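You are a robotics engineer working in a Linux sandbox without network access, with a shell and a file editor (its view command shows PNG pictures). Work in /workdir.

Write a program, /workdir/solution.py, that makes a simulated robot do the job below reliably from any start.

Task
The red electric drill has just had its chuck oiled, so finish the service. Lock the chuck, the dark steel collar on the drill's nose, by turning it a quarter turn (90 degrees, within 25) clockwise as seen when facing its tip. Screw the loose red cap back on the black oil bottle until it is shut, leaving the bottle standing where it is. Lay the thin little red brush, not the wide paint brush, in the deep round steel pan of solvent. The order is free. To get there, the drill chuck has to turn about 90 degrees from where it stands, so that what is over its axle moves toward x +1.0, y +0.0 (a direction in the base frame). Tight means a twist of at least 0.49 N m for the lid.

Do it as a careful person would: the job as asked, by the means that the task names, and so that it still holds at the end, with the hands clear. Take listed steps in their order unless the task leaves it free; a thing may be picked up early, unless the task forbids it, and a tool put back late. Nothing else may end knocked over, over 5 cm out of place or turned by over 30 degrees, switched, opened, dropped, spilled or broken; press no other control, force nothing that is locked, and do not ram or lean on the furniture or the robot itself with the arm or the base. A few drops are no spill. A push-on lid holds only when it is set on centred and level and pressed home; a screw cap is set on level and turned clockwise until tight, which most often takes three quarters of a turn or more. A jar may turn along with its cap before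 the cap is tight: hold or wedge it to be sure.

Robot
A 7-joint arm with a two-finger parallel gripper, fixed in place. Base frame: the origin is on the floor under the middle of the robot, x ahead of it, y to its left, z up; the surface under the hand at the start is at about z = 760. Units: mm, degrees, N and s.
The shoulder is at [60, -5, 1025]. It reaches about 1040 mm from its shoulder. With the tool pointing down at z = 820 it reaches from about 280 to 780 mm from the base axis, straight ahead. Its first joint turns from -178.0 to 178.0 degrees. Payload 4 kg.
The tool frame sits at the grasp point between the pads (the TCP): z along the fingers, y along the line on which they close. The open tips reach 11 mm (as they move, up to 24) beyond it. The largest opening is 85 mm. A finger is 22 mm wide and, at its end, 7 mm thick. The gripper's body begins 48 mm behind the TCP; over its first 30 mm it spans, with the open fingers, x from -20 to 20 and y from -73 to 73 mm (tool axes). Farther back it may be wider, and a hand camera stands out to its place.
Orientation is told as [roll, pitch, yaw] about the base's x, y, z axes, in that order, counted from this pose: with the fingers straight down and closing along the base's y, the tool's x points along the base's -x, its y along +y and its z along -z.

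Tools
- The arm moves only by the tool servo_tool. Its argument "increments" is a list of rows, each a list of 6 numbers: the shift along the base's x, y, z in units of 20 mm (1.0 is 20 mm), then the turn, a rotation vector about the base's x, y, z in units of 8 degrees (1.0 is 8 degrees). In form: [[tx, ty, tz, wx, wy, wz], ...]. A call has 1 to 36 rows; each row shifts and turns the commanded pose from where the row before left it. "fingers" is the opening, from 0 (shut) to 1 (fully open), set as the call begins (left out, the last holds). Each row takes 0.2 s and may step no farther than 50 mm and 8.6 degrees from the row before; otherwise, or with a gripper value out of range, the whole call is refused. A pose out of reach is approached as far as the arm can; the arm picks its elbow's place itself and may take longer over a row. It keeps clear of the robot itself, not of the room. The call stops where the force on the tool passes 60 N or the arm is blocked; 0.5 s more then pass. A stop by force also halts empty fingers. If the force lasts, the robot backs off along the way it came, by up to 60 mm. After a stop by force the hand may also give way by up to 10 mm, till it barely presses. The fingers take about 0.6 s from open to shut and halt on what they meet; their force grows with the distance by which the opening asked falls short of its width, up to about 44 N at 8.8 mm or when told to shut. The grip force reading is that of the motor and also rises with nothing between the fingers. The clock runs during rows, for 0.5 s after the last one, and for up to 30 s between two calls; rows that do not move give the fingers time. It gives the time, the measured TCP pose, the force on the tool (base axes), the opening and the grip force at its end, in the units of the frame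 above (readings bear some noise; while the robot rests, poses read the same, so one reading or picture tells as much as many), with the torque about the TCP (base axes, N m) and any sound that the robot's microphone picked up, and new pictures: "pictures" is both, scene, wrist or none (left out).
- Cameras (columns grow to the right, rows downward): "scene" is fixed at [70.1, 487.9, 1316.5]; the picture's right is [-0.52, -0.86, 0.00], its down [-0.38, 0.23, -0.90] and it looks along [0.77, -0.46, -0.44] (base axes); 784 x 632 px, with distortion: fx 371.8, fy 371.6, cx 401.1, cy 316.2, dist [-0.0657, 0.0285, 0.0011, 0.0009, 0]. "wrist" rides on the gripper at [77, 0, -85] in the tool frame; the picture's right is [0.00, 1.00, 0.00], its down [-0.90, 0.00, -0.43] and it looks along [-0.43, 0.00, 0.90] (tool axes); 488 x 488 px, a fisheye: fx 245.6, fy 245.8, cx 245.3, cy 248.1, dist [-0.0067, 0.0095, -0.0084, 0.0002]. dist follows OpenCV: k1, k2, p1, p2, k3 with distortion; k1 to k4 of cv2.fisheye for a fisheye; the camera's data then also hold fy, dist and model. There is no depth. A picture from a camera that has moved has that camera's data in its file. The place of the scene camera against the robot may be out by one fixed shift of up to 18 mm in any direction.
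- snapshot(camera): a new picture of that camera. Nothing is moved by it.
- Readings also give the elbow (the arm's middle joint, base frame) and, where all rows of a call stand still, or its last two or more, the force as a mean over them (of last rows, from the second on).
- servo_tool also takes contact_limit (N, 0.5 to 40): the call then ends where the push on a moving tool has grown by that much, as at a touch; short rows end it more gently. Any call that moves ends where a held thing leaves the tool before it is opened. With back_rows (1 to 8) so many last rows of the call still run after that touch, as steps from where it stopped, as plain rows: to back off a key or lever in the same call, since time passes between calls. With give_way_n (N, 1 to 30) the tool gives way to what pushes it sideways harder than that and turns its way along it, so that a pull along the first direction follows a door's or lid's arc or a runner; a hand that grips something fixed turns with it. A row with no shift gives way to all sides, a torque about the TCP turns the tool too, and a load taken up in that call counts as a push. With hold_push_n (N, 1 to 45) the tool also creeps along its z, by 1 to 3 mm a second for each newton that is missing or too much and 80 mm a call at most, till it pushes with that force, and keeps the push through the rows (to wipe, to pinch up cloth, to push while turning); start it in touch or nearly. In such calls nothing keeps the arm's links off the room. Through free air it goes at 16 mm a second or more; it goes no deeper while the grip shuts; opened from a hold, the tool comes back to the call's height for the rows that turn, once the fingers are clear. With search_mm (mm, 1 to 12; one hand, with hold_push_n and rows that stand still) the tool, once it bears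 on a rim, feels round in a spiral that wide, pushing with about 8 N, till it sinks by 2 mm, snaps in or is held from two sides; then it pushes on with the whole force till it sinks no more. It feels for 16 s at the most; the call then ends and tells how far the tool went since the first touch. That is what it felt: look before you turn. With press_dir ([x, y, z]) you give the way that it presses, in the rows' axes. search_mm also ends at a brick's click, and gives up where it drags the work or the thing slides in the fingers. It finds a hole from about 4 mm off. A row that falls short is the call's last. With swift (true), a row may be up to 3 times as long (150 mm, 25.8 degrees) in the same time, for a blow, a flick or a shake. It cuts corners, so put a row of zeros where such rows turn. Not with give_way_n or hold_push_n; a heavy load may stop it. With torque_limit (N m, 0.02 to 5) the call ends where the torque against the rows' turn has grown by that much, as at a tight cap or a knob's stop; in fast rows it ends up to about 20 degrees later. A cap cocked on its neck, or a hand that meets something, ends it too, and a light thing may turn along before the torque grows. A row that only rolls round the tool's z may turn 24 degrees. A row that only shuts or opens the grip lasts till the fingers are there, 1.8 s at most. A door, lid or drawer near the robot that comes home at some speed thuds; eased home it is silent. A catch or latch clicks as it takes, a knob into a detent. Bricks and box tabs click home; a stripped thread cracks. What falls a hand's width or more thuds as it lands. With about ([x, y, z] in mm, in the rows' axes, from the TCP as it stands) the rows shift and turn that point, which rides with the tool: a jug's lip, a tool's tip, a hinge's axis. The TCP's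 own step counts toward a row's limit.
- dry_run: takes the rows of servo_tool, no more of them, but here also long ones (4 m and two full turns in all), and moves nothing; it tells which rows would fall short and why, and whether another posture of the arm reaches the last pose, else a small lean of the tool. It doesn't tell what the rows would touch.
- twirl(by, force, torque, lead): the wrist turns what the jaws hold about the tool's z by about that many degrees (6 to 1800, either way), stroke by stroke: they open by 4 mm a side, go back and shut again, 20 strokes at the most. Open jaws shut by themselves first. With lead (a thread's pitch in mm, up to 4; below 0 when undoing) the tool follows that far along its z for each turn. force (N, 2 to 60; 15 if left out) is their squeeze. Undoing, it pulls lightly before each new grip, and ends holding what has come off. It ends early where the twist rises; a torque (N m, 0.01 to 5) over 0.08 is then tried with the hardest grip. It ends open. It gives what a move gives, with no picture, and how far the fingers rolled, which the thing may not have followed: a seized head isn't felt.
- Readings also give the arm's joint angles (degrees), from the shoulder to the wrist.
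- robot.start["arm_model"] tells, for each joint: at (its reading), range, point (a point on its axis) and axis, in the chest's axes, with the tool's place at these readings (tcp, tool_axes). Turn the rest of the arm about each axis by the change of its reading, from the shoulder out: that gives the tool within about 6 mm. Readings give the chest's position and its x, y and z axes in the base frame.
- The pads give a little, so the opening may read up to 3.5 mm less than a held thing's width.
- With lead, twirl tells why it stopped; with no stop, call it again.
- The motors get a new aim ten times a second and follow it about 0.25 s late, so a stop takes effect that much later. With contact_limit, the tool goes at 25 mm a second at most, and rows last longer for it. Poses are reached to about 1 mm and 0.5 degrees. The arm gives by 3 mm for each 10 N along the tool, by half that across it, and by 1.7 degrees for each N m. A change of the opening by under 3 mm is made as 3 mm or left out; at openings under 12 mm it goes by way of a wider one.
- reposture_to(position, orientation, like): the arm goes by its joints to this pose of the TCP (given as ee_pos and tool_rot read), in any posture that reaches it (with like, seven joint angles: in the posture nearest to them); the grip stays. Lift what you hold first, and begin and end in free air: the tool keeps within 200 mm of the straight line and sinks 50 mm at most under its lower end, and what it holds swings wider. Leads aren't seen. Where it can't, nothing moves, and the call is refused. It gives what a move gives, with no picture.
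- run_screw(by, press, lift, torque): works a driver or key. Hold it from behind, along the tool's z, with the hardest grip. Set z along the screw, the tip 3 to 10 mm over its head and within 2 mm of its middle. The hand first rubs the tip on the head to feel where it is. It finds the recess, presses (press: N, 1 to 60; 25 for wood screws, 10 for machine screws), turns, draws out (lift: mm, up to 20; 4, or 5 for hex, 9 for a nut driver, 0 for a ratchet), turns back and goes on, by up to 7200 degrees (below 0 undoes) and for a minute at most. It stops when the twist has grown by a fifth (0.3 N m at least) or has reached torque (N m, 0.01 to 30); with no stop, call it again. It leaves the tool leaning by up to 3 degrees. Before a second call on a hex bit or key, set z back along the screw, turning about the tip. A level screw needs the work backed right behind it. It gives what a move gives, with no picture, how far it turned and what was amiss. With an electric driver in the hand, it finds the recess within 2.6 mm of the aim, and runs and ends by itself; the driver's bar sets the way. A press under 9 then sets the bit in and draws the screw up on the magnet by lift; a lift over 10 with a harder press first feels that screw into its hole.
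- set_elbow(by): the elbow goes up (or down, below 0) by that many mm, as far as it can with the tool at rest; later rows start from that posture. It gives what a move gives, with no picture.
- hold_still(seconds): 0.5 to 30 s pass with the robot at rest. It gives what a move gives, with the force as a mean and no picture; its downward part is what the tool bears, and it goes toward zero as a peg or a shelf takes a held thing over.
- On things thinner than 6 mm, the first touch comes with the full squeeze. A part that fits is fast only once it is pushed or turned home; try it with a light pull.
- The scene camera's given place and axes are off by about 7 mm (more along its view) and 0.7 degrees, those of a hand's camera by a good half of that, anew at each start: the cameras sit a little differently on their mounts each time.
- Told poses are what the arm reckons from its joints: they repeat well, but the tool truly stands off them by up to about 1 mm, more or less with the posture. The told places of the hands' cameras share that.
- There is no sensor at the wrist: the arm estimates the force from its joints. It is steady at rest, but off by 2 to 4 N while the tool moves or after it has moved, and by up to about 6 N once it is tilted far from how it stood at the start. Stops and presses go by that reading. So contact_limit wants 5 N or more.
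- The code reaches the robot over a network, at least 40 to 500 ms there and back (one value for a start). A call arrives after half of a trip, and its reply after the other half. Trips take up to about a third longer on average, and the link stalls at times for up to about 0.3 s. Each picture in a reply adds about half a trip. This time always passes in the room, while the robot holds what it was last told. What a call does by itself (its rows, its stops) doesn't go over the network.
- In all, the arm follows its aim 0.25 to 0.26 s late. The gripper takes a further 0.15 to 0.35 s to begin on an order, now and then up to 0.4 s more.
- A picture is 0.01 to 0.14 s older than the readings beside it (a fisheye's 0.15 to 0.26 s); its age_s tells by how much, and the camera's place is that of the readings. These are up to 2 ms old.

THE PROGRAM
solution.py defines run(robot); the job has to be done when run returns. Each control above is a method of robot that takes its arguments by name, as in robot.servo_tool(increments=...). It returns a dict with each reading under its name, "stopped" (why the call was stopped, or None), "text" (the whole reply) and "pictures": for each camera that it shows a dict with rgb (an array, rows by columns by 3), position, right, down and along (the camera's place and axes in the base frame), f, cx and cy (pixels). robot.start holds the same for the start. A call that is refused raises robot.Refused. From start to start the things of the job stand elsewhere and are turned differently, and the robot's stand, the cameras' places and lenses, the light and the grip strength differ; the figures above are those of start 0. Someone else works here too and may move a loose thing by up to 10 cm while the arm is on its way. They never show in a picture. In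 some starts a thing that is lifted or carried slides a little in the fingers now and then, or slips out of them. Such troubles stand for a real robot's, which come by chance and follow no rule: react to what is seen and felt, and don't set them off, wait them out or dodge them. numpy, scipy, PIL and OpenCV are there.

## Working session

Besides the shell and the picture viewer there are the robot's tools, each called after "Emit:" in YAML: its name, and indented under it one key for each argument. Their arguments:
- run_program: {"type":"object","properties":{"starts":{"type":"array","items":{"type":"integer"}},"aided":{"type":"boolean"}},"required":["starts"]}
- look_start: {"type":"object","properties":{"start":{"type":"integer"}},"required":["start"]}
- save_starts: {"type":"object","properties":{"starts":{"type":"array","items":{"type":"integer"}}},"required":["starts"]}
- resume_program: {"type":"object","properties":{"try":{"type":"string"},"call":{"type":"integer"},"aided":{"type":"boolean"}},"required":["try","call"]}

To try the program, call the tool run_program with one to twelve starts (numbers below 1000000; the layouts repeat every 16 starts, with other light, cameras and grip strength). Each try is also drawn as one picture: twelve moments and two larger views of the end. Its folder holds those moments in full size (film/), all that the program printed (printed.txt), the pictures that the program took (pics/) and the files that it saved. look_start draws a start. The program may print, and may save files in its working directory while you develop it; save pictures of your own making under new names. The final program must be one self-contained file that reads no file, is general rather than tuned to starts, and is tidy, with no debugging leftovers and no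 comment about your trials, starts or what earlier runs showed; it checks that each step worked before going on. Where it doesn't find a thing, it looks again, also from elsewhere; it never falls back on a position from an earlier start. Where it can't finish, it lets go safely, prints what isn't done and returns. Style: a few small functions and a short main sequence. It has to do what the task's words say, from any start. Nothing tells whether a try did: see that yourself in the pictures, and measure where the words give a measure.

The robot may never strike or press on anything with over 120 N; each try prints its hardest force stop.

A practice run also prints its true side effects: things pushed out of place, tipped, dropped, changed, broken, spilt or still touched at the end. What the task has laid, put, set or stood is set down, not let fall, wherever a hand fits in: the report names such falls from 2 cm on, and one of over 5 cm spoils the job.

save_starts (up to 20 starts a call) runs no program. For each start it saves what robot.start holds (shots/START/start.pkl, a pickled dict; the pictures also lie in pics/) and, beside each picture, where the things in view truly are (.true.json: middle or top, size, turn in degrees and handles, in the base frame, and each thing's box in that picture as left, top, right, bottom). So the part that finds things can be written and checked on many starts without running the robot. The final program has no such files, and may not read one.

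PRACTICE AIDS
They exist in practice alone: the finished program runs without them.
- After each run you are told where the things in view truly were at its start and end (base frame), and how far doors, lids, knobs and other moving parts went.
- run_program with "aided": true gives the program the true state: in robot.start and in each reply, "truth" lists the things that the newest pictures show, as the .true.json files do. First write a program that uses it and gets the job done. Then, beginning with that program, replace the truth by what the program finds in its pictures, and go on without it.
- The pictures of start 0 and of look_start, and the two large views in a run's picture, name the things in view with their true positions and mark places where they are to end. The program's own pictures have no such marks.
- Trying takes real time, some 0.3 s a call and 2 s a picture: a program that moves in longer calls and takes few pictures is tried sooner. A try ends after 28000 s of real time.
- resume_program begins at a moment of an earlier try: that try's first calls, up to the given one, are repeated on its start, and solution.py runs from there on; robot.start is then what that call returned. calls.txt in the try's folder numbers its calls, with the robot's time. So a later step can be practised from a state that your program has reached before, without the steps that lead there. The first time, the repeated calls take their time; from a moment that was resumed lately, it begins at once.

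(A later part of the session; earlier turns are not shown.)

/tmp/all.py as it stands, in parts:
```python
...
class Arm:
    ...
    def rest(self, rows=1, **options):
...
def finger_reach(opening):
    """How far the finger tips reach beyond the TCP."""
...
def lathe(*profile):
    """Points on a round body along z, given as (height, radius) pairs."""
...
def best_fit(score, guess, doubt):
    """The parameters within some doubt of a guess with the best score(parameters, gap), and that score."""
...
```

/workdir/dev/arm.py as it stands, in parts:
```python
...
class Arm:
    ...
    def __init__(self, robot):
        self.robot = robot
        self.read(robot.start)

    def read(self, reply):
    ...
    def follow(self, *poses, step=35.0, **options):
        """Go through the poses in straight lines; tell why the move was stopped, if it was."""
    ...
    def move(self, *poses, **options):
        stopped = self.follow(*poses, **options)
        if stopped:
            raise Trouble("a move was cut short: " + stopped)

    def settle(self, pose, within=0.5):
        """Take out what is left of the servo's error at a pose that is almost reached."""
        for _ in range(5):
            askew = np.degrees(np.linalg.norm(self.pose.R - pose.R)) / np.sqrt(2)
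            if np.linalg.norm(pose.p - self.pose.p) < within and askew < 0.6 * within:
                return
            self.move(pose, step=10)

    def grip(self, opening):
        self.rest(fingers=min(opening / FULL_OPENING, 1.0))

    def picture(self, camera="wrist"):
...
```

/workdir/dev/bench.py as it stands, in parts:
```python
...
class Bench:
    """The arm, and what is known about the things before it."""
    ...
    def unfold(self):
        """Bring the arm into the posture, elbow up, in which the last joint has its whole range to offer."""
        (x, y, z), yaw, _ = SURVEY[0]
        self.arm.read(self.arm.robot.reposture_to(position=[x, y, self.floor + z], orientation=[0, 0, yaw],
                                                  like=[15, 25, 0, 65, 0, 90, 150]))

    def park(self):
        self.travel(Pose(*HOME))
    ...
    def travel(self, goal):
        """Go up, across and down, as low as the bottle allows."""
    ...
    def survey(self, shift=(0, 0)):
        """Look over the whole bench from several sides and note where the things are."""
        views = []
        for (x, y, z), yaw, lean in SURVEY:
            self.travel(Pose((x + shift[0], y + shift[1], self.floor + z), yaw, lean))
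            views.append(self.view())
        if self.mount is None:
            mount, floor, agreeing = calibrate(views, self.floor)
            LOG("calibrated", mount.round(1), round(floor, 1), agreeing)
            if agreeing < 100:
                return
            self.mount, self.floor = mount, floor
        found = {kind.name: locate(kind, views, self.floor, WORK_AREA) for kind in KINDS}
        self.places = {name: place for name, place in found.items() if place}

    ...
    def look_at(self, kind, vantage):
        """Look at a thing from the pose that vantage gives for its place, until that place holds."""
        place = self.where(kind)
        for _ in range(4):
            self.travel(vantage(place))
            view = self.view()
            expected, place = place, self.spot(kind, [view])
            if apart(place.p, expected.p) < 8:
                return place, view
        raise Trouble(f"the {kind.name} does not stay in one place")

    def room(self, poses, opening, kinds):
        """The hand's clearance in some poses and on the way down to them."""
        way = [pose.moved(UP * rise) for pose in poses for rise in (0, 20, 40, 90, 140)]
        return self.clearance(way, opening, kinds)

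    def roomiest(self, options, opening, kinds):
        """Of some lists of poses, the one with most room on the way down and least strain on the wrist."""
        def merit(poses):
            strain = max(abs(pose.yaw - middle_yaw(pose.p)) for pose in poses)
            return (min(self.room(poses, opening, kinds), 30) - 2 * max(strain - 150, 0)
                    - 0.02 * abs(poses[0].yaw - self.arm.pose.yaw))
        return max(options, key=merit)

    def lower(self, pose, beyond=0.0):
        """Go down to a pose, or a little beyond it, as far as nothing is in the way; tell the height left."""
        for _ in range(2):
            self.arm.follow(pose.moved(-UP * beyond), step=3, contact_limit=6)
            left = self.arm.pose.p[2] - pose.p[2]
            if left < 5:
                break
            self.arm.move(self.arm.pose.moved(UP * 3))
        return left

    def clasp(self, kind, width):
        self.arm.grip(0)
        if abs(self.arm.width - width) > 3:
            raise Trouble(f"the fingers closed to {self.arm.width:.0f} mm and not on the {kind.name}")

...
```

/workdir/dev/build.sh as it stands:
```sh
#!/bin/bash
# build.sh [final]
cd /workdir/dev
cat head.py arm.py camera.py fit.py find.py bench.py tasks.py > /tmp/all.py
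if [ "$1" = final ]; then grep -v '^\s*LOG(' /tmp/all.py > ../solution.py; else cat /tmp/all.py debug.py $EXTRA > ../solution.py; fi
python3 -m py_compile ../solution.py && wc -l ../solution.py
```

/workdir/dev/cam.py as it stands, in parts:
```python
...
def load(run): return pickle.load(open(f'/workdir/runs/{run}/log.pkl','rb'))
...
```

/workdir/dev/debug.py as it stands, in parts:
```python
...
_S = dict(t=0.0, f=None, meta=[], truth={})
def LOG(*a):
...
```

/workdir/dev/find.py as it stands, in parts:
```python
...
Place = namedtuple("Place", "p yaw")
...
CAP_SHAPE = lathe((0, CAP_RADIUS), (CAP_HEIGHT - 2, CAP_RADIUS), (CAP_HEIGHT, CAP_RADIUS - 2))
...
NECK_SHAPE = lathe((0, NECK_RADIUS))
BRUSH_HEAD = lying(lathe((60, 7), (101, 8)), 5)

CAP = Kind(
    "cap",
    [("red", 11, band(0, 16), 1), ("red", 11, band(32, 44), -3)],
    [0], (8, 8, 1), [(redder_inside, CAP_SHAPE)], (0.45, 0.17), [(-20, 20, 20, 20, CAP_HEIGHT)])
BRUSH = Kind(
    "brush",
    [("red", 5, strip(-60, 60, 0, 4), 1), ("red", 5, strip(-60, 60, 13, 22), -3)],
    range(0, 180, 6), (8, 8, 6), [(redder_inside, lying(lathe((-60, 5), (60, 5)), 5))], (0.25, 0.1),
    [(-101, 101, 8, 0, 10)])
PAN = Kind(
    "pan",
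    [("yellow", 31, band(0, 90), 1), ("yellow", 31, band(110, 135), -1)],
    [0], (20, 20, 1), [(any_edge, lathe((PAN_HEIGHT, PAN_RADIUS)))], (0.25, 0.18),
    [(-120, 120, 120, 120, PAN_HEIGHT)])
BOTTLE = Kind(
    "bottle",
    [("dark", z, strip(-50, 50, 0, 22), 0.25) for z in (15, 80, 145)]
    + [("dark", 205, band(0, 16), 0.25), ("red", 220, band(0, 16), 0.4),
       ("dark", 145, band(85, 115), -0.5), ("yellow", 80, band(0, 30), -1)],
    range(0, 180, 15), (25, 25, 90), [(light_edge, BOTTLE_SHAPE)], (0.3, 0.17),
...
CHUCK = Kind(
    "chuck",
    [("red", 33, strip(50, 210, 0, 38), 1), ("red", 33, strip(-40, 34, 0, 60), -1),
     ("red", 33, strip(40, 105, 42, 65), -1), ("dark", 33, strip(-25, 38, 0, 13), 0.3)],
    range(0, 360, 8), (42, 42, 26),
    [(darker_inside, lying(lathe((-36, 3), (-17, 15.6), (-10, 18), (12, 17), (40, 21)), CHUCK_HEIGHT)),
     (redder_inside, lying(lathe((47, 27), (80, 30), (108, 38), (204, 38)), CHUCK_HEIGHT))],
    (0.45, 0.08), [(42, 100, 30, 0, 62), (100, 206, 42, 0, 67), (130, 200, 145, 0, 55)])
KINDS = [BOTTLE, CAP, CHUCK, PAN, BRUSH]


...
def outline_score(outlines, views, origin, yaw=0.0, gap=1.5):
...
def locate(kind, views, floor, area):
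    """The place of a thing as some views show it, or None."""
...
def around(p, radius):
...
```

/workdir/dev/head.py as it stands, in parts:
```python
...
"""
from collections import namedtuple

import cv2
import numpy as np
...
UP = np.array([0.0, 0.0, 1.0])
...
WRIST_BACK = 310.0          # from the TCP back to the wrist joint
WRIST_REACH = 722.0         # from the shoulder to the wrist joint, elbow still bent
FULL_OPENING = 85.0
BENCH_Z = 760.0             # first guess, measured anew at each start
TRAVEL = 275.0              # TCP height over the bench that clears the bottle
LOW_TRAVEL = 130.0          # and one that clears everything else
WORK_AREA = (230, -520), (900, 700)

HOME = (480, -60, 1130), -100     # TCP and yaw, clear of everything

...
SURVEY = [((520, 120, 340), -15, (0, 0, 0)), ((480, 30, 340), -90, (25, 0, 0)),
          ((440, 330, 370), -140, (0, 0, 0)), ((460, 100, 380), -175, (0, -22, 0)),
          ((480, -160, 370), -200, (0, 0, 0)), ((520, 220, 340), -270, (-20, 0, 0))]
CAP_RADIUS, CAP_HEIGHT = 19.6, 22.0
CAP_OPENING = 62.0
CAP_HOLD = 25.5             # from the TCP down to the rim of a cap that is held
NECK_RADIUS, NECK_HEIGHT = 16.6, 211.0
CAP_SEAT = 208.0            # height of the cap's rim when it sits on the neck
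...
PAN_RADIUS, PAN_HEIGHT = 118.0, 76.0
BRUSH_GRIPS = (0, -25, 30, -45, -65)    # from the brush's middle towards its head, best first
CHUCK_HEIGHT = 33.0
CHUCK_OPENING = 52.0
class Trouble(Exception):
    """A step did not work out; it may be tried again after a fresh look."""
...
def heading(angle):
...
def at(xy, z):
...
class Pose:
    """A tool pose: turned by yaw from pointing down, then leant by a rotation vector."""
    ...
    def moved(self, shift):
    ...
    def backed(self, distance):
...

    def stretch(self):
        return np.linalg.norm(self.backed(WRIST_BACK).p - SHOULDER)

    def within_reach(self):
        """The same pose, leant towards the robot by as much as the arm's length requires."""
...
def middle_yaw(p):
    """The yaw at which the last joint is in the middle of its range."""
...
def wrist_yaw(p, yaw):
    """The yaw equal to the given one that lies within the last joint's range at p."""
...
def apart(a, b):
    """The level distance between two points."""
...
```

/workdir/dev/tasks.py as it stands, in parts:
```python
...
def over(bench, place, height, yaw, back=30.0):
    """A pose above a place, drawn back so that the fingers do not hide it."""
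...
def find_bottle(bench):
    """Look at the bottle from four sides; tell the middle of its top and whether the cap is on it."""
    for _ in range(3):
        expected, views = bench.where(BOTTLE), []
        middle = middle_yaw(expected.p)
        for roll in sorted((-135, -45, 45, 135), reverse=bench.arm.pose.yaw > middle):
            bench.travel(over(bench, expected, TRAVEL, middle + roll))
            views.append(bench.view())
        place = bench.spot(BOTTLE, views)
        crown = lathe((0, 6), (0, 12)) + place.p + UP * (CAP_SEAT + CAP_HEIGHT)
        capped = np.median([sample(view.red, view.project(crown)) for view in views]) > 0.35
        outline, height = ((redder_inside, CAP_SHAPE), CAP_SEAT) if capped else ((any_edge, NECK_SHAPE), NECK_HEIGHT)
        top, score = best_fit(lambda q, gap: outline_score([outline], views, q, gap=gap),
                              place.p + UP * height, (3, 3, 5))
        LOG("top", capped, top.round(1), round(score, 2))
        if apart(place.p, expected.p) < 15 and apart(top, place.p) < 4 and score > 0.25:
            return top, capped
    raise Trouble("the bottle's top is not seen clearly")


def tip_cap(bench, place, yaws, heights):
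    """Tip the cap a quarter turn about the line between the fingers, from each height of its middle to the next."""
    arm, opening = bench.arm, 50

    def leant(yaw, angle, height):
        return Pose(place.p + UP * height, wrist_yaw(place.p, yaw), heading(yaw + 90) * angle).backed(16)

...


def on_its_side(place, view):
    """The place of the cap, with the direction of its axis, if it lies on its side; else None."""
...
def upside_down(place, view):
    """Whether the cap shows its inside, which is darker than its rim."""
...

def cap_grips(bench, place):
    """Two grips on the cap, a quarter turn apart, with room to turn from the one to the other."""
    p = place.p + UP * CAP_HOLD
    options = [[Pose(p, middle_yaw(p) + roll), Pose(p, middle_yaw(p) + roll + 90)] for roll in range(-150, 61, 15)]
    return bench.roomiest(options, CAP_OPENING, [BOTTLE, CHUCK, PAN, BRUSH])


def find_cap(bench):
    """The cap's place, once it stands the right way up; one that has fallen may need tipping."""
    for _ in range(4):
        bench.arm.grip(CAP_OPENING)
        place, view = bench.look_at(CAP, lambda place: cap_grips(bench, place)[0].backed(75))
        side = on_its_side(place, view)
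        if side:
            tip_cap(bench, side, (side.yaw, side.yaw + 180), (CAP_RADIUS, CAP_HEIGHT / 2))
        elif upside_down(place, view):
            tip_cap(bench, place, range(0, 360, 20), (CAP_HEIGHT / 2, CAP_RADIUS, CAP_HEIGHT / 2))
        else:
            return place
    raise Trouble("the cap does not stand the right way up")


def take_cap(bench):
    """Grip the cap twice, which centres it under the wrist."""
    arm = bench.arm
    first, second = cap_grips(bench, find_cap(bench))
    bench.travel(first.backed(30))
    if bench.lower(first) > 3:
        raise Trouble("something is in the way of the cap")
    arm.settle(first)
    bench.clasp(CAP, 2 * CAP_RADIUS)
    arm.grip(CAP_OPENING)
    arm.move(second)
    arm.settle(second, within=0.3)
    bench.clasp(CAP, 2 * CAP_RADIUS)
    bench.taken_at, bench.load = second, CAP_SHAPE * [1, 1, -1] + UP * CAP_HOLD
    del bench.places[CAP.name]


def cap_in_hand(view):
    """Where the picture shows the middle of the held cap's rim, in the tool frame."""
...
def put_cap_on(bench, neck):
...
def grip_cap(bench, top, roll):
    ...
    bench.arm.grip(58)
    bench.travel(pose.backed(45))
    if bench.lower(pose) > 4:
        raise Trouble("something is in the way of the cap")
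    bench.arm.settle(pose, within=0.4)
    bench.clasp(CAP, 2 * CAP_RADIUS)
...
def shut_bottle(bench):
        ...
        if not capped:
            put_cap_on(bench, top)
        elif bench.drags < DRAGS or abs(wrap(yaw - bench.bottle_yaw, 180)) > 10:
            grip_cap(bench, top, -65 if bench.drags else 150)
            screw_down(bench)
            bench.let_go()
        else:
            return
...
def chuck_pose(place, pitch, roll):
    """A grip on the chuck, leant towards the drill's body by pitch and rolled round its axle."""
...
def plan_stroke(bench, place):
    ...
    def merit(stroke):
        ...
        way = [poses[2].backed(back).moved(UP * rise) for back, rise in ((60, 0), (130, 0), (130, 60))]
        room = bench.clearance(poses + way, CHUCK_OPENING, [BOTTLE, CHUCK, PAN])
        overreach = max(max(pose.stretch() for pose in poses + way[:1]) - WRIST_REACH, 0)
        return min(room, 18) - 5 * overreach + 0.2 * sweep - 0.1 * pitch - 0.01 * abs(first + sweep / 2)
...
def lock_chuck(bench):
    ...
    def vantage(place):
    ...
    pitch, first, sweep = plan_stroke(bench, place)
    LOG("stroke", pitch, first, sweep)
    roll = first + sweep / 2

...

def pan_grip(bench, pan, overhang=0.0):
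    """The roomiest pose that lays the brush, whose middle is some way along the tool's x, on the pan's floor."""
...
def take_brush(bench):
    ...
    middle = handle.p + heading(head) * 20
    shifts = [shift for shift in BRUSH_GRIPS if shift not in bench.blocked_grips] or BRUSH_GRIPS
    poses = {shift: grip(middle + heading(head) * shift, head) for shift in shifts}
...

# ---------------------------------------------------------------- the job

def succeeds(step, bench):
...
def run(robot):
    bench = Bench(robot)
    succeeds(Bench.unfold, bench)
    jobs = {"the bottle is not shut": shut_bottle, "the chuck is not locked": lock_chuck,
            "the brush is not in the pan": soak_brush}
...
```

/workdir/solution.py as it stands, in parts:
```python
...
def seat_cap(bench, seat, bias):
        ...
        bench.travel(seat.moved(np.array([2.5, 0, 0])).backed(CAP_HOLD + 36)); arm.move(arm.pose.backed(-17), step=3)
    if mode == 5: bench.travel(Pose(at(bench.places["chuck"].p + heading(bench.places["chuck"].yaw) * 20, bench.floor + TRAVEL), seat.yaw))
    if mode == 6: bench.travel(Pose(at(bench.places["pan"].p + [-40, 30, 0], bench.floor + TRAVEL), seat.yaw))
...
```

```bash
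cd /workdir/dev && mkdir -p v3src && cp head.py arm.py bench.py tasks.py find.py v3src/ && python3 - <<'EOF'
def sub(f,a,b):
    s=open(f).read(); assert s.count(a)==1,(f,a,s.count(a)); open(f,'w').write(s.replace(a,b))
def between(f,a,b,new):
    s=open(f).read(); i=s.index(a); j=s.index(b,i) if b else len(s); open(f,'w').write(s[:i]+new+s[j:])

sub('head.py','''WRIST_REACH = 722.0         # from the shoulder to the wrist joint, elbow still bent
''','''WRIST_REACH = 722.0         # from the shoulder to the wrist joint, elbow still bent
WRIST_NEAR = 250.0          # and with the elbow folded
''')
sub('head.py','''WORK_AREA = (230, -520), (900, 700)
''','''WORK_AREA = (230, -520), (900, 700)
SPARE_SPOTS = [(x, y) for x in (440, 480, 520) for y in range(-350, 351, 25)]
''')
sub('head.py','''BRUSH_GRIPS = (0, -25, 30, -45, -65)    # from the brush's middle towards its head, best first
''','''BRUSH_HALF = 101.0

# Grips on the brush, best first: how far from its middle, and leaning by how much, towards its head.
BRUSH_GRIPS = [(0, 0), (-25, 0), (30, 0), (-45, 0), (-65, 0)]
BRUSH_END_GRIPS = [(-88, 0), (-88, -30), (55, 30)]      # only good for getting it out of a corner

''')
sub('arm.py','''        self.robot = robot
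''','''        self.robot, self.shut = robot, False
''')
sub('arm.py','''            raise Trouble("a move was cut short: " + stopped)
''','''            raise Trouble("a move was cut short: " + stopped)
        LOG("short", round(np.linalg.norm(self.pose.p - poses[-1].p), 1), round(self.pose.askew(poses[-1]), 1)) if np.linalg.norm(self.pose.p - poses[-1].p) > 3.5 or self.pose.askew(poses[-1]) > 2 else 0
        if np.linalg.norm(self.pose.p - poses[-1].p) > 12 or self.pose.askew(poses[-1]) > 8:
            raise Trouble("a pose is out of the arm's reach")
''')
sub('arm.py','''            askew = np.degrees(np.linalg.norm(self.pose.R - pose.R)) / np.sqrt(2)
            if np.linalg.norm(pose.p - self.pose.p) < within and askew < 0.6 * within:
''','''            if np.linalg.norm(pose.p - self.pose.p) < within and self.pose.askew(pose) < 0.6 * within:
''')
sub('arm.py','''    def grip(self, opening):
''','''    def grip(self, opening):
        self.shut = opening == 0
''')
sub('head.py','''    def stretch(self):
''','''    def askew(self, other):
        return np.degrees(Rotation.from_matrix(self.R @ other.R.T).magnitude())

    def stretch(self):
''')

sub('find.py','''(0.45, 0.08), [(42, 100, 30, 0, 62), (100, 206, 42, 0, 67), (130, 200, 145, 0, 55)])
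KINDS = [BOTTLE, CAP, CHUCK, PAN, BRUSH]
''','''(0.45, 0.08), [(-36, 42, 20, 10, 52), (42, 100, 30, 0, 62), (100, 206, 42, 0, 67), (130, 200, 145, 0, 55)])
DRILL_BODY = CHUCK._replace(solids=CHUCK.solids[1:])
KINDS = [BOTTLE, CAP, CHUCK, PAN, BRUSH]


def besides(kind):
    return [other for other in KINDS if other is not kind]
''')
sub('find.py','[(-101, 101, 8, 0, 10)]','[(-BRUSH_HALF, BRUSH_HALF, 8, 0, 10)]')
sub('find.py','lathe((60, 7), (101, 8))','lathe((60, 7), (BRUSH_HALF, 8))')

sub('bench.py','''        (x, y, z), yaw, _ = SURVEY[0]
''','''        (x, y, z), yaw, _ = SURVEY[0]
        here = self.arm.pose
        if here.p[2] < self.floor + z - 20:
            self.arm.move(Pose(at(here.p, self.floor + z), here.yaw, here.lean).within_reach())
''')
sub('bench.py','''        views = []
        for (x, y, z), yaw, lean in SURVEY:
''','''        self.unfold()
        views = []
        for (x, y, z), yaw, lean in SURVEY:
''')
sub('bench.py','''            self.travel(vantage(place))
''','''            pose = vantage(place)
            while self.clearance([pose.within_reach()], self.arm.width, [BOTTLE]) < 5:
                pose = pose.moved(UP * 30)
            self.travel(pose)
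''')
between('bench.py','    def room(','    def lower(','''    def room(self, poses, opening, kinds):
        """The hand's clearance in some poses; less than none if one is out of the arm's reach."""
        clearance = self.clearance(poses, opening, kinds)
        beyond = max(max(pose.stretch() - WRIST_REACH, WRIST_NEAR - pose.stretch()) for pose in poses)
        return min(clearance, 0) - beyond if beyond > 0 else clearance

    def roomiest(self, options, opening, kinds, plenty=30):
        """Of some lists of poses, the one with most room, least strain on the wrist and the shortest way there."""
        def merit(poses):
            strain = max(abs(pose.yaw - middle_yaw(pose.p)) for pose in poses)
            way = abs(poses[0].yaw - self.arm.pose.yaw) + apart(poses[0].p, self.arm.pose.p)
            return min(self.room(poses, opening, kinds), plenty) - 2 * max(strain - 150, 0) - 0.02 * way
        return max(options, key=merit)

''')
between('bench.py','    def clasp(',None,'''    def reach_for(self, kind, pose, height, beyond=0.0):
        """Come down from some height to a grip on a thing, feeling for anything in the way."""
        if self.arm.pose.within_reach() and kind is not BOTTLE and self.room([pose], self.arm.width, [BOTTLE]) < 0:
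            raise Trouble(f"there is no room for the hand at the {kind.name}")
        self.travel(pose.moved(UP * height))
        if self.lower(pose, beyond) > 4:
            raise Trouble(f"something is in the way of the {kind.name}")

    def clasp(self, kind, width, within=3):
        self.arm.grip(0)
        if abs(self.arm.width - width) > within:
            raise Trouble(f"the fingers closed to {self.arm.width:.0f} mm and not on the {kind.name}")

    def carry(self, points):
        """Note that the hand has taken a thing, given by some points on it."""
        self.taken_at = self.arm.pose
        self.load = (points - self.arm.pose.p) @ self.arm.pose.R

    def let_go(self):
        """Set down what is carried where it was taken, open the fingers and back away."""
        arm = self.arm
        if self.taken_at and arm.width > 5:
            self.travel(self.taken_at.moved(UP * 30))
            self.lower(self.taken_at, beyond=5)
        self.taken_at = None
        if arm.shut:
            arm.grip(arm.width + 14)
        if arm.pose.p[2] < self.floor + TRAVEL:
            arm.follow(arm.pose.backed(25), arm.pose.backed(25).moved(UP * 25).within_reach())

    def clear_away(self, kind):
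        """Set what is carried down where there is plenty of room, for the step to begin afresh."""
        points = self.taken_at.p + self.load @ self.taken_at.R.T
        foot = at(points.mean(axis=0), points[:, 2].min())
        options = [[self.taken_at.moved(at(spot, self.floor) - foot)] for spot in SPARE_SPOTS]
        self.taken_at = self.roomiest(options, self.arm.width, besides(kind), plenty=100)[0]
        LOG("clear away", self.taken_at.p.round(), round(self.room([self.taken_at], self.arm.width, besides(kind))))
        self.let_go()
        raise Trouble(f"the {kind.name} lay awkwardly and has been moved")


'''.replace('self.arm.pose.within_reach() and ',''))

sub('tasks.py','''        outline, height = ((redder_inside, CAP_SHAPE), CAP_SEAT) if capped else ((any_edge, NECK_SHAPE), NECK_HEIGHT)
        top, score = best_fit(lambda q, gap: outline_score([outline], views, q, gap=gap),
                              place.p + UP * height, (3, 3, 5))
''','''        outline = (redder_inside, CAP_SHAPE) if capped else (any_edge, NECK_SHAPE)
        top, score = best_fit(lambda q, gap: outline_score([outline], views, q, gap=gap),
                              place.p + UP * NECK_HEIGHT, (3, 3, 14 if capped else 5))
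''')
between('tasks.py','def tip_cap(','def on_its_side(','''def tip_grip(place, yaw, angle, height):
    """A grip on the cap with the finger tips, at some height, leant about the line between the fingers."""
    return Pose(place.p + UP * height, wrist_yaw(place.p, yaw), heading(yaw + 90) * angle).backed(16)


def move_cap(bench, place):
    """Carry the cap, whichever way up it lies, from afar or out of a corner."""
    options = [[tip_grip(place, yaw, angle, 14)] for angle in (0, 20, 40) for yaw in range(0, 360, 15)]
    grip = bench.roomiest(options, CAP_OPENING, besides(CAP), plenty=10)[0]
    LOG("move cap", round(grip.yaw - middle_yaw(place.p)), grip.lean.round(), round(bench.room([grip], CAP_OPENING, besides(CAP))))
    bench.reach_for(CAP, grip, PAN_HEIGHT)
    bench.clasp(CAP, 32, within=14)
    bench.carry(CAP_SHAPE + place.p)
    bench.clear_away(CAP)


def tip_cap(bench, place, yaws, heights):
    """Tip the cap by a quarter turn from each height of its middle to the next, or move it if room is short."""
    arm, opening = bench.arm, 50
    options = [[tip_grip(place, yaw, angle, heights[0]) for angle in (0, -33, 25, 50)] for yaw in yaws]
    swing = bench.roomiest(options, opening, besides(CAP))
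    yaw = swing[0].yaw
    LOG("tip", round(yaw - middle_yaw(place.p)), round(bench.room(swing, opening, besides(CAP))))
    if bench.room(swing, opening, besides(CAP)) < 15:
        move_cap(bench, place)
    arm.grip(opening)
    bench.travel(tip_grip(place, yaw, 0, 60))
    for before, after in zip(heights, heights[1:]):
        arm.move(tip_grip(place, yaw, -33, before), contact_limit=12)
        bench.clasp(CAP, 2 * CAP_RADIUS)
        arm.move(tip_grip(place, yaw, -33, 35), tip_grip(place, yaw, 50, 35), contact_limit=12)
        bench.lower(tip_grip(place, yaw, 50, after), beyond=3)
        arm.grip(opening)
    arm.move(tip_grip(place, yaw, 50, 60), tip_grip(place, yaw, 0, 60))


''')
between('tasks.py','def cap_grips(','def cap_in_hand(','''def cap_grips(bench, place):
    """The start, middle and end of the roomiest quarter turn of the open fingers round the cap."""
    p = place.p + UP * CAP_HOLD
    options = [[Pose(p, middle_yaw(p) + roll + part) for part in (0, 45, 90)] for roll in range(-150, 61, 15)]
    return bench.roomiest(options, CAP_OPENING, besides(CAP))


def find_cap(bench):
    """The cap's place, once it stands the right way up with room round it, as one that has fallen may not."""
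    for _ in range(4):
        bench.arm.grip(CAP_OPENING)
        place, view = bench.look_at(CAP, lambda place: cap_grips(bench, place)[0].backed(75))
        side = on_its_side(place, view)
        if side:
            tip_cap(bench, side, (side.yaw, side.yaw + 180), (CAP_RADIUS, CAP_HEIGHT / 2))
        elif upside_down(place, view):
            tip_cap(bench, place, range(0, 360, 20), (CAP_HEIGHT / 2, CAP_RADIUS, CAP_HEIGHT / 2))
        elif bench.room(cap_grips(bench, place), CAP_OPENING, [BOTTLE, CHUCK, PAN]) < 3:
            move_cap(bench, place)
        else:
            return place
    raise Trouble("the cap does not stand the right way up")


def take_cap(bench):
    """Grip the cap twice, a quarter turn apart, which centres it under the wrist."""
    arm, place = bench.arm, find_cap(bench)
    first, _, second = cap_grips(bench, place)
    bench.reach_for(CAP, first, 30)
    arm.settle(first)
    bench.clasp(CAP, 2 * CAP_RADIUS)
    arm.grip(CAP_OPENING)
    arm.move(second)
    arm.settle(second, within=0.3)
    bench.clasp(CAP, 2 * CAP_RADIUS)
    bench.carry(CAP_SHAPE + place.p)
    del bench.places[CAP.name]


''')
sub('tasks.py','''    bench.travel(pose.backed(45))
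    if bench.lower(pose) > 4:
        raise Trouble("something is in the way of the cap")
''','''    bench.reach_for(BOTTLE, pose, 45)
''')
sub('tasks.py','''            put_cap_on(bench, top)
''','''            put_cap_on(bench, top)
        elif top[2] > bench.floor + CAP_SEAT + 7:
            grip_cap(bench, top, 0)
            bench.carry(CAP_SHAPE + top)
            bench.clear_away(CAP)
''')
sub('tasks.py','CHUCK_OPENING, [BOTTLE, CHUCK, PAN])\n        overreach','CHUCK_OPENING, [BOTTLE, DRILL_BODY, PAN])\n        overreach')
between('tasks.py','def pan_grip(','# ---------------------------------------------------------------- the job','''def pan_grip(bench, pan):
    """The roomiest pose that lays the brush, if it is held, with its middle on the middle of the pan's floor."""
    overhang = bench.load[:, 0].mean() if bench.taken_at else 0.0
    yaws = middle_yaw(pan.p) + np.arange(-150, 151, 30)
    options = [[Pose(pan.p + UP * 28 + heading(yaw) * overhang, yaw)] for yaw in yaws]
    return bench.roomiest(options, 30, [BOTTLE, CHUCK])[0]


def inspect_pan(bench):
    return bench.look_at(PAN, lambda pan: over(bench, pan, 150, pan_grip(bench, pan).yaw, back=40))


def brush_in_pan(bench):
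    pan, view = inspect_pan(bench)
    return locate(BRUSH, [view], bench.floor + 5, around(pan.p, 50)) is not None


def brush_grip(bench, place, shift=0, lean=0):
    """The roomier way round of a pinch on the brush, with the finger tips on the bench."""
    p = place.p + heading(place.yaw) * shift + UP * 11 * np.sin(np.radians(abs(lean)))
    options = [[Pose(p, wrist_yaw(p, yaw), heading(place.yaw + 90) * lean).backed(finger_reach(BRUSH_OPENING))]
               for yaw in (place.yaw, place.yaw + 180)]
    return bench.roomiest(options, BRUSH_OPENING, besides(BRUSH))[0]


def find_brush(bench):
    """The brush's middle and the direction of its head."""
    handle, view = bench.look_at(BRUSH, lambda handle: brush_grip(bench, handle).backed(110))
    head = max((handle.yaw, handle.yaw + 180),
               key=lambda yaw: outline_score([(any_edge, BRUSH_HEAD)], [view], handle.p, yaw))
    return Place(handle.p + heading(head) * 20, head)


def take_brush(bench):
    """Pinch the brush where there is room, by a grip that has not failed before."""
    arm = bench.arm
    arm.grip(BRUSH_OPENING)
    place = find_brush(bench)
    poses = {grip: brush_grip(bench, place, *grip) for grip in BRUSH_GRIPS + BRUSH_END_GRIPS}
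    grip = max(poses, key=lambda grip: min(bench.room([poses[grip]], BRUSH_OPENING, besides(BRUSH)), 5)
               - 15 * bench.failed_grips.count(grip))
    LOG("brush grip", poses[grip].p.round(1), round(place.yaw), grip, [round(bench.room([pose], BRUSH_OPENING, besides(BRUSH))) for pose in poses.values()])
    bench.failed_grips.append(grip)
    bench.reach_for(BRUSH, poses[grip], PAN_HEIGHT, beyond=8)
    arm.move(arm.pose.moved(UP * 2.5))
    bench.clasp(BRUSH, 10, within=3 if grip in BRUSH_GRIPS else 7)
    bench.failed_grips.clear()
    bench.carry(place.p + np.outer(np.linspace(-BRUSH_HALF, BRUSH_HALF, 15), heading(place.yaw)))
    if grip in BRUSH_END_GRIPS:
        bench.clear_away(BRUSH)


def soak_brush(bench):
    arm = bench.arm
    if brush_in_pan(bench):
        return
    take_brush(bench)
    pan, _ = inspect_pan(bench)
    pose = pan_grip(bench, pan)
    bench.travel(pose.backed(PAN_HEIGHT + 5))
    if bench.lower(pose, beyond=8) > 10:
        raise Trouble("the brush does not get down to the pan's floor")
    bench.taken_at = None
    arm.move(arm.pose.backed(1.5))
    bench.let_go()
    if not brush_in_pan(bench):
        raise Trouble("the brush is not in the pan")


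''')
sub('head.py','BRUSH_HALF = 101.0\n','BRUSH_HALF, BRUSH_OPENING = 101.0, 32.0\n')
sub('bench.py','blocked_grips','failed_grips')
sub('tasks.py','    succeeds(Bench.unfold, bench)\n','')
sub('tasks.py','tries=5','tries=6')
sub('tasks.py','''    LOG("stroke", pitch, first, sweep)
''','''    LOG("stroke", pitch, first, sweep, round(bench.clearance([chuck_pose(place, pitch, first + sweep * k / 4) for k in range(5)], CHUCK_OPENING, [BOTTLE])))
''')
EOF
./build.sh; sed -n '/^def shut_bottle/,/^def chuck_pose/p' tasks.py
```

```text
1135 ../solution.py
def shut_bottle(bench):
    for _ in range(8):
        top, capped = find_bottle(bench)
        yaw = bench.where(BOTTLE).yaw
        if not capped or bench.bottle_yaw is None:
            bench.bottle_yaw, bench.drags = yaw, 0
        if not capped:
            put_cap_on(bench, top)
        elif top[2] > bench.floor + CAP_SEAT + 7:
            grip_cap(bench, top, 0)
            bench.carry(CAP_SHAPE + top)
            bench.clear_away(CAP)
        elif bench.drags < DRAGS or abs(wrap(yaw - bench.bottle_yaw, 180)) > 10:
            grip_cap(bench, top, -65 if bench.drags else 150)
            screw_down(bench)
            bench.let_go()
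        else:
            return
    raise Trouble("the cap does not get tight")


# ---------------------------------------------------------------- the chuck

def chuck_pose(place, pitch, roll):
```

```bash
cd /workdir/dev && python3 - <<'EOF'
def sub(f,a,b):
    s=open(f).read(); assert s.count(a)==1,(f,a,s.count(a)); open(f,'w').write(s.replace(a,b))
sub('bench.py','if left < 5:','if left < 4:')
sub('bench.py','''        self.arm.read(self.arm.robot.reposture_to(position=[x, y, self.floor + z], orientation=[0, 0, yaw],
                                                  like=[15, 25, 0, 65, 0, 90, 150]))
''','''        with suppress(self.arm.robot.Refused):
            self.arm.read(self.arm.robot.reposture_to(position=[x, y, self.floor + z], orientation=[0, 0, yaw],
                                                      like=[15, 25, 0, 65, 0, 90, 150]))
''')
sub('head.py','from collections import namedtuple\n','from collections import namedtuple\nfrom contextlib import suppress\n')
EOF
cat > x8.py <<'EOF'

_PANS={0:(620,-160),1:(587,-175),2:(578,-90),3:(572,-248),4:(661,-99),5:(553,-14),6:(744,14),7:(580,-60),8:(662,-55),9:(617,-120),10:(578,-175),11:(690,6),12:(538,-1),13:(652,-64),14:(644,-38),15:(677,-72)}
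_seat, _run2, _inspect = seat_cap, run, inspect_pan
_BRUSH = (4, 7, 8, 11, 13, 15)
def _drop(bench):
    arm = bench.arm
    arm.grip(arm.width + 20); arm.rest(5); arm.follow(arm.pose.moved(UP * 40)); arm.grip(0); arm.rest(pictures="both")
    LOG("# dropped", [(t["name"], t["centre"], t["yaw"], t["tilt"]) for t in arm.reply.get("truth", []) if t["name"] in ("lid", "motor oil bottle", "small grease brush")])
    raise Trouble("dropped")
def seat_cap(bench, seat, bias):
    mode, arm = _S["mode"], bench.arm
    if _S.get("done") or mode in _BRUSH: return _seat(bench, seat, bias)
    _S["done"] = True
    if mode in (1, 9): bench.travel(seat.moved(np.array([0, 1.5, 0])).backed(CAP_HOLD + 36))
    if mode in (3, 10):
        bench.travel(seat.moved(np.array([2.0, 0, 0])).backed(CAP_HOLD + 36)); bench.lower(arm.pose.backed(-30)); arm.move(arm.pose.backed(1))
    if mode == 5:
        b = bench.places["bottle"]; bench.travel(Pose(at(b.p + heading(b.yaw + 90) * np.sign(heading(b.yaw + 90)[1]) * -62, bench.floor + 30), wrist_yaw(b.p, -90 + b.yaw % 180 + 180 * (b.yaw % 180 < 90))))
    _drop(bench)
def inspect_pan(bench):
    mode = _S["mode"]
    if bench.taken_at and not _S.get("done") and mode in _BRUSH:
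        _S["done"] = True
        pan, b = bench.places["pan"].p, bench.places["bottle"]
        if mode == 4: bench.travel(Pose(at(pan + [0, 150, 0], bench.floor + 150), bench.arm.pose.yaw))
        if mode == 7: bench.travel(Pose(at(pan + [-140, 0, 0], bench.floor + 80), -90))
        if mode == 13: bench.travel(Pose(at(pan + heading(135) * 145, bench.floor + 80), -135))
        if mode == 11: bench.travel(Pose(at(pan + heading(200) * 200, bench.floor + 40), -160))
        if mode in (8, 15):
            side = heading(b.yaw + 90) * -np.sign(heading(b.yaw + 90)[1])
            bench.travel(Pose(at(b.p + side * (55 if mode == 8 else 70), bench.floor + 225), wrist_yaw(b.p, b.yaw)))
        _drop(bench)
    return _inspect(bench)
def run(robot):
    pan = [t["centre"] for t in robot.start["truth"] if t["name"] == "parts wash pan"][0]
    _S["mode"] = min(_PANS, key=lambda k: apart(_PANS[k], pan))
    _run2(robot)
EOF
sed -i 's/^    if mode == 5:$/    if mode == 55:/' x8.py
EXTRA=x8.py ./build.sh
```

```text
1174 ../solution.py
```

Emit:
run_program:
  starts: [1,2,3,4,7,8,9,13]
  aided: true

```text
start 1: the program ran to its end; ended at 805 s after 420 calls; force stops 0; side effects: none; picture: runs/027_start1/film.png
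truly, at the start (base frame, mm): drill chuck middle [650.0, 381.0, 793.0], turned to -0.0 degrees (shut 0.0, open 360.0); motor oil bottle middle [615.0, 203.0, 871.0], turned -27.0 degrees; small grease brush middle [403.0, 273.0, 765.0], turned -178.0 degrees; parts wash pan middle [587.0, -175.0, 798.0], turned -27.0 degrees; lid middle [420.0, 380.0, 771.0], turned -90.0 degrees
truly, at the end (base frame, mm): drill chuck middle [649.0, 380.0, 793.0], turned to -92.8 degrees (shut 0.0, open 360.0); motor oil bottle middle [615.0, 203.0, 871.0], turned -27.0 degrees; parts wash pan middle [587.0, -175.0, 798.0], turned -27.0 degrees; lid middle [612.0, 210.0, 987.0], turned -139.0 degrees
truly, parts that move: drill chuck turns from 0 (shut) to 360 (open) degrees: -0 at the start, -92.8 to -0 on the way, -92.8 at the end; drill trigger slides from 0 (shut) to 6 (open) mm: -0 at the start, -0 to -0 on the way, -0 at the end; roller lever turns from 0 (shut) to 18 (open) degrees: 0.1 at the start, 0.1 to 0.1 on the way, 0.1 at the end; selector wheel turns from -36 (shut) to 36 (open) degrees: 0 at the start, 0 to 0 on the way, 0 at the end; lever roller turns from 0 (shut) to 360 (open) degrees: 0.1 at the start, 0.1 to 0.1 on the way, 0.1 at the end
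shut_bottle: dropped
shut_bottle: the bottle's top is not seen clearly
shut_bottle: the bottle's top is not seen clearly
shut_bottle: the bottle's top is not seen clearly
shut_bottle: the bottle's top is not seen clearly
shut_bottle: the bottle's top is not seen clearly
Not done: the bottle is not shut

start 2: the program ran to its end; ended at 691 s after 313 calls; force stops 0; side effects: none; picture: runs/027_start2/film.png
truly, at the start (base frame, mm): drill chuck middle [600.0, 331.0, 793.0], turned to -0.0 degrees (shut 0.0, open 360.0); motor oil bottle middle [570.0, 171.0, 871.0], turned -112.0 degrees; small grease brush middle [423.0, 207.0, 765.0], turned 77.0 degrees; parts wash pan middle [578.0, -90.0, 798.0], turned -13.0 degrees
truly, at the end (base frame, mm): drill chuck middle [600.0, 330.0, 793.0], turned to -91.6 degrees (shut 0.0, open 360.0); motor oil bottle middle [570.0, 171.0, 871.0], turned -113.0 degrees; parts wash pan middle [578.0, -90.0, 798.0], turned -13.0 degrees; lid middle [613.0, 139.0, 771.0], turned -76.0 degrees
truly, parts that move: drill chuck turns from 0 (shut) to 360 (open) degrees: -0 at the start, -91.6 to -0 on the way, -91.6 at the end; drill trigger slides from 0 (shut) to 6 (open) mm: -0 at the start, -0 to -0 on the way, -0 at the end; roller lever turns from 0 (shut) to 18 (open) degrees: 0.1 at the start, 0.1 to 0.1 on the way, 0.1 at the end; selector wheel turns from -36 (shut) to 36 (open) degrees: 0 at the start, 0 to 0 on the way, 0 at the end; lever roller turns from 0 (shut) to 360 (open) degrees: 0.1 at the start, 0.1 to 0.1 on the way, 0.1 at the end
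shut_bottle: dropped
shut_bottle: the cap is not where it was
shut_bottle: the cap is not where it was
shut_bottle: the cap is not where it was
shut_bottle: the cap is not where it was
shut_bottle: the cap is not where it was
Not done: the bottle is not shut

start 3: the program ran to its end; ended at 716 s after 421 calls; force stops 0; side effects: none; picture: runs/027_start3/film.png
truly, at the start (base frame, mm): drill chuck middle [650.0, 331.0, 793.0], turned to -0.0 degrees (shut 0.0, open 360.0); motor oil bottle middle [602.0, 206.0, 871.0], turned 85.0 degrees; small grease brush middle [626.0, 49.0, 765.0], turned -168.0 degrees; parts wash pan middle [572.0, -248.0, 798.0], turned 174.0 degrees
truly, at the end (base frame, mm): drill chuck middle [649.0, 330.0, 793.0], turned to -92.3 degrees (shut 0.0, open 360.0); motor oil bottle middle [602.0, 206.0, 871.0], turned 85.0 degrees; parts wash pan middle [572.0, -248.0, 798.0], turned 174.0 degrees; lid middle [606.0, 208.0, 987.0], turned -126.0 degrees
truly, parts that move: drill chuck turns from 0 (shut) to 360 (open) degrees: -0 at the start, -92.3 to -0 on the way, -92.3 at the end; drill trigger slides from 0 (shut) to 6 (open) mm: -0 at the start, -0 to -0 on the way, -0 at the end; roller lever turns from 0 (shut) to 18 (open) degrees: 0.1 at the start, 0.1 to 0.1 on the way, 0.1 at the end; selector wheel turns from -36 (shut) to 36 (open) degrees: 0 at the start, 0 to 0 on the way, 0 at the end
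shut_bottle: dropped
shut_bottle: the bottle's top is not seen clearly
shut_bottle: the bottle's top is not seen clearly
shut_bottle: the bottle's top is not seen clearly
shut_bottle: the bottle's top is not seen clearly
shut_bottle: the bottle's top is not seen clearly
Not done: the bottle is not shut

start 4: the program ran to its end; ended at 854 s after 461 calls; force stops 0; side effects: grease brush was dropped, not set down; small grease brush was let fall 12 cm into its place; picture: runs/027_start4/film.png
truly, at the start (base frame, mm): drill chuck middle [700.0, 331.0, 793.0], turned to -0.0 degrees (shut 0.0, open 360.0); motor oil bottle middle [638.0, 149.0, 871.0], turned -73.0 degrees; small grease brush middle [429.0, 183.0, 765.0], turned -133.0 degrees; parts wash pan middle [661.0, -99.0, 798.0], turned 159.0 degrees; lid middle [470.0, 330.0, 771.0], turned -90.0 degrees
truly, at the end (base frame, mm): drill chuck middle [699.0, 330.0, 793.0], turned to -90.2 degrees (shut 0.0, open 360.0); motor oil bottle middle [637.0, 148.0, 871.0], turned -72.0 degrees; small grease brush middle [647.0, 60.0, 765.0], turned -148.0 degrees; parts wash pan middle [661.0, -99.0, 798.0], turned 159.0 degrees; lid middle [637.0, 148.0, 976.0], turned 71.0 degrees
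truly, parts that move: drill chuck turns from 0 (shut) to 360 (open) degrees: -0 at the start, -90.2 to -0 on the way, -90.2 at the end; drill trigger slides from 0 (shut) to 6 (open) mm: -0 at the start, -0 to -0 on the way, -0 at the end; roller lever turns from 0 (shut) to 18 (open) degrees: 0.1 at the start, 0.1 to 0.1 on the way, 0.1 at the end; selector wheel turns from -36 (shut) to 36 (open) degrees: 0 at the start, 0 to 0 on the way, 0 at the end; lever roller turns from 0 (shut) to 360 (open) degrees: 0.1 at the start, 0.1 to 0.1 on the way, 0.1 at the end
shut_bottle: a move was cut short: stopped in row 12: the held thing left the tool; the commanded pose is now the measured one
soak_brush: dropped
soak_brush: there is no room for the hand at the brush
soak_brush: there is no room for the hand at the brush
soak_brush: there is no room for the hand at the brush
soak_brush: there is no room for the hand at the brush
soak_brush: there is no room for the hand at the brush
Not done: the brush is not in the pan

start 7: the program ran to its end; ended at 629 s after 352 calls; force stops 0; side effects: none; picture: runs/027_start7/film.png
truly, at the start (base frame, mm): drill chuck middle [600.0, 381.0, 793.0], turned to -0.0 degrees (shut 0.0, open 360.0); motor oil bottle middle [664.0, 208.0, 871.0], turned -174.0 degrees; small grease brush middle [362.0, 248.0, 765.0], turned 72.0 degrees; parts wash pan middle [580.0, -60.0, 798.0], turned -38.0 degrees
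truly, at the end (base frame, mm): drill chuck middle [600.0, 380.0, 793.0], turned to -93.4 degrees (shut 0.0, open 360.0); motor oil bottle middle [664.0, 203.0, 871.0], turned -174.0 degrees; parts wash pan middle [585.0, -61.0, 798.0], turned -38.0 degrees; lid middle [664.0, 203.0, 976.0], turned 24.0 degrees
truly, parts that move: drill chuck turns from 0 (shut) to 360 (open) degrees: -0 at the start, -93.6 to -0 on the way, -93.4 at the end; drill trigger slides from 0 (shut) to 6 (open) mm: -0 at the start, -0 to -0 on the way, -0 at the end; roller lever turns from 0 (shut) to 18 (open) degrees: 0.1 at the start, 0.1 to 0.1 on the way, 0.1 at the end; selector wheel turns from -36 (shut) to 36 (open) degrees: 0 at the start, 0 to 0 on the way, 0 at the end; lever roller turns from 0 (shut) to 360 (open) degrees: 0.1 at the start, 0.1 to 0.1 on the way, 0.1 at the end
soak_brush: dropped
soak_brush: the fingers closed to 0 mm and not on the brush
soak_brush: the brush lay awkwardly and has been moved
The service is finished.

start 8: the program ran to its end; ended at 782 s after 426 calls; force stops 0; side effects: grease brush was dropped, not set down; small grease brush was let fall 18 cm into its place; picture: runs/027_start8/film.png
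truly, at the start (base frame, mm): drill chuck middle [650.0, 381.0, 793.0], turned to -0.0 degrees (shut 0.0, open 360.0); motor oil bottle middle [640.0, 196.0, 871.0], turned 160.0 degrees; small grease brush middle [387.0, 119.0, 765.0], turned 31.0 degrees; parts wash pan middle [662.0, -55.0, 798.0], turned 84.0 degrees
truly, at the end (base frame, mm): drill chuck middle [649.0, 380.0, 793.0], turned to -91.5 degrees (shut 0.0, open 360.0); motor oil bottle middle [635.0, 193.0, 871.0], turned 163.0 degrees; small grease brush middle [620.0, 147.0, 765.0], turned -22.0 degrees; parts wash pan middle [662.0, -55.0, 798.0], turned 84.0 degrees; lid middle [635.0, 193.0, 976.0], turned -25.0 degrees
truly, parts that move: drill chuck turns from 0 (shut) to 360 (open) degrees: -0 at the start, -91.8 to -0 on the way, -91.5 at the end; drill trigger slides from 0 (shut) to 6 (open) mm: -0 at the start, -0 to -0 on the way, -0 at the end; roller lever turns from 0 (shut) to 18 (open) degrees: 0.1 at the start, 0.1 to 0.1 on the way, 0.1 at the end; selector wheel turns from -36 (shut) to 36 (open) degrees: 0 at the start, 0 to 0 on the way, 0 at the end; lever roller turns from 0 (shut) to 360 (open) degrees: 0.1 at the start, 0.1 to 0.1 on the way, 0.1 at the end
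soak_brush: dropped
soak_brush: the fingers closed to 0 mm and not on the brush
soak_brush: the fingers closed to 0 mm and not on the brush
soak_brush: there is no room for the hand at the brush
soak_brush: there is no room for the hand at the brush
soak_brush: the fingers closed to 0 mm and not on the brush
Not done: the brush is not in the pan

start 9: the program ran to its end; ended at 600 s after 390 calls; force stops 0; side effects: none; picture: runs/027_start9/film.png
truly, at the start (base frame, mm): drill chuck middle [700.0, 431.0, 793.0], turned to -0.0 degrees (shut 0.0, open 360.0); motor oil bottle middle [622.0, 201.0, 871.0], turned -99.0 degrees; small grease brush middle [489.0, 324.0, 765.0], turned 8.0 degrees; parts wash pan middle [617.0, -120.0, 798.0], turned -148.0 degrees
truly, at the end (base frame, mm): drill chuck middle [700.0, 429.0, 793.0], turned to -93.9 degrees (shut 0.0, open 360.0); motor oil bottle middle [623.0, 203.0, 871.0], turned -99.0 degrees; parts wash pan middle [617.0, -120.0, 798.0], turned -148.0 degrees; lid middle [623.0, 203.0, 976.0], turned -93.0 degrees
truly, parts that move: drill chuck turns from 0 (shut) to 360 (open) degrees: -0 at the start, -93.9 to -0 on the way, -93.9 at the end; drill trigger slides from 0 (shut) to 6 (open) mm: -0 at the start, -0 to -0 on the way, -0 at the end; roller lever turns from 0 (shut) to 18 (open) degrees: 0.1 at the start, 0.1 to 0.1 on the way, 0.1 at the end; selector wheel turns from -36 (shut) to 36 (open) degrees: 0 at the start, 0 to 0 on the way, 0 at the end; lever roller turns from 0 (shut) to 360 (open) degrees: 0.1 at the start, 0.1 to 0.1 on the way, 0.1 at the end
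shut_bottle: dropped
shut_bottle: the cap lay awkwardly and has been moved
The service is finished.

start 13: the program ran to its end; ended at 571 s after 318 calls; force stops 0; side effects: none; picture: runs/027_start13/film.png
truly, at the start (base frame, mm): drill chuck middle [650.0, 381.0, 793.0], turned to -0.0 degrees (shut 0.0, open 360.0); motor oil bottle middle [611.0, 219.0, 871.0], turned 30.0 degrees; small grease brush middle [453.0, -5.0, 765.0], turned 122.0 degrees; parts wash pan middle [652.0, -64.0, 798.0], turned 100.0 degrees
truly, at the end (base frame, mm): drill chuck middle [650.0, 380.0, 793.0], turned to -91.2 degrees (shut 0.0, open 360.0); motor oil bottle middle [614.0, 218.0, 871.0], turned 30.0 degrees; parts wash pan middle [653.0, -65.0, 798.0], turned 100.0 degrees; lid middle [614.0, 218.0, 976.0], turned -27.0 degrees
truly, parts that move: drill chuck turns from 0 (shut) to 360 (open) degrees: -0 at the start, -91.5 to -0 on the way, -91.2 at the end; drill trigger slides from 0 (shut) to 6 (open) mm: -0 at the start, -0 to -0 on the way, -0 at the end; roller lever turns from 0 (shut) to 18 (open) degrees: 0.1 at the start, 0.1 to 0.1 on the way, 0.1 at the end; selector wheel turns from -36 (shut) to 36 (open) degrees: 0 at the start, 0 to 0 on the way, 0 at the end; lever roller turns from 0 (shut) to 360 (open) degrees: 0.1 at the start, 0.1 to 0.1 on the way, 0.1 at the end
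soak_brush: dropped
soak_brush: the fingers closed to 0 mm and not on the brush
The service is finished.
```

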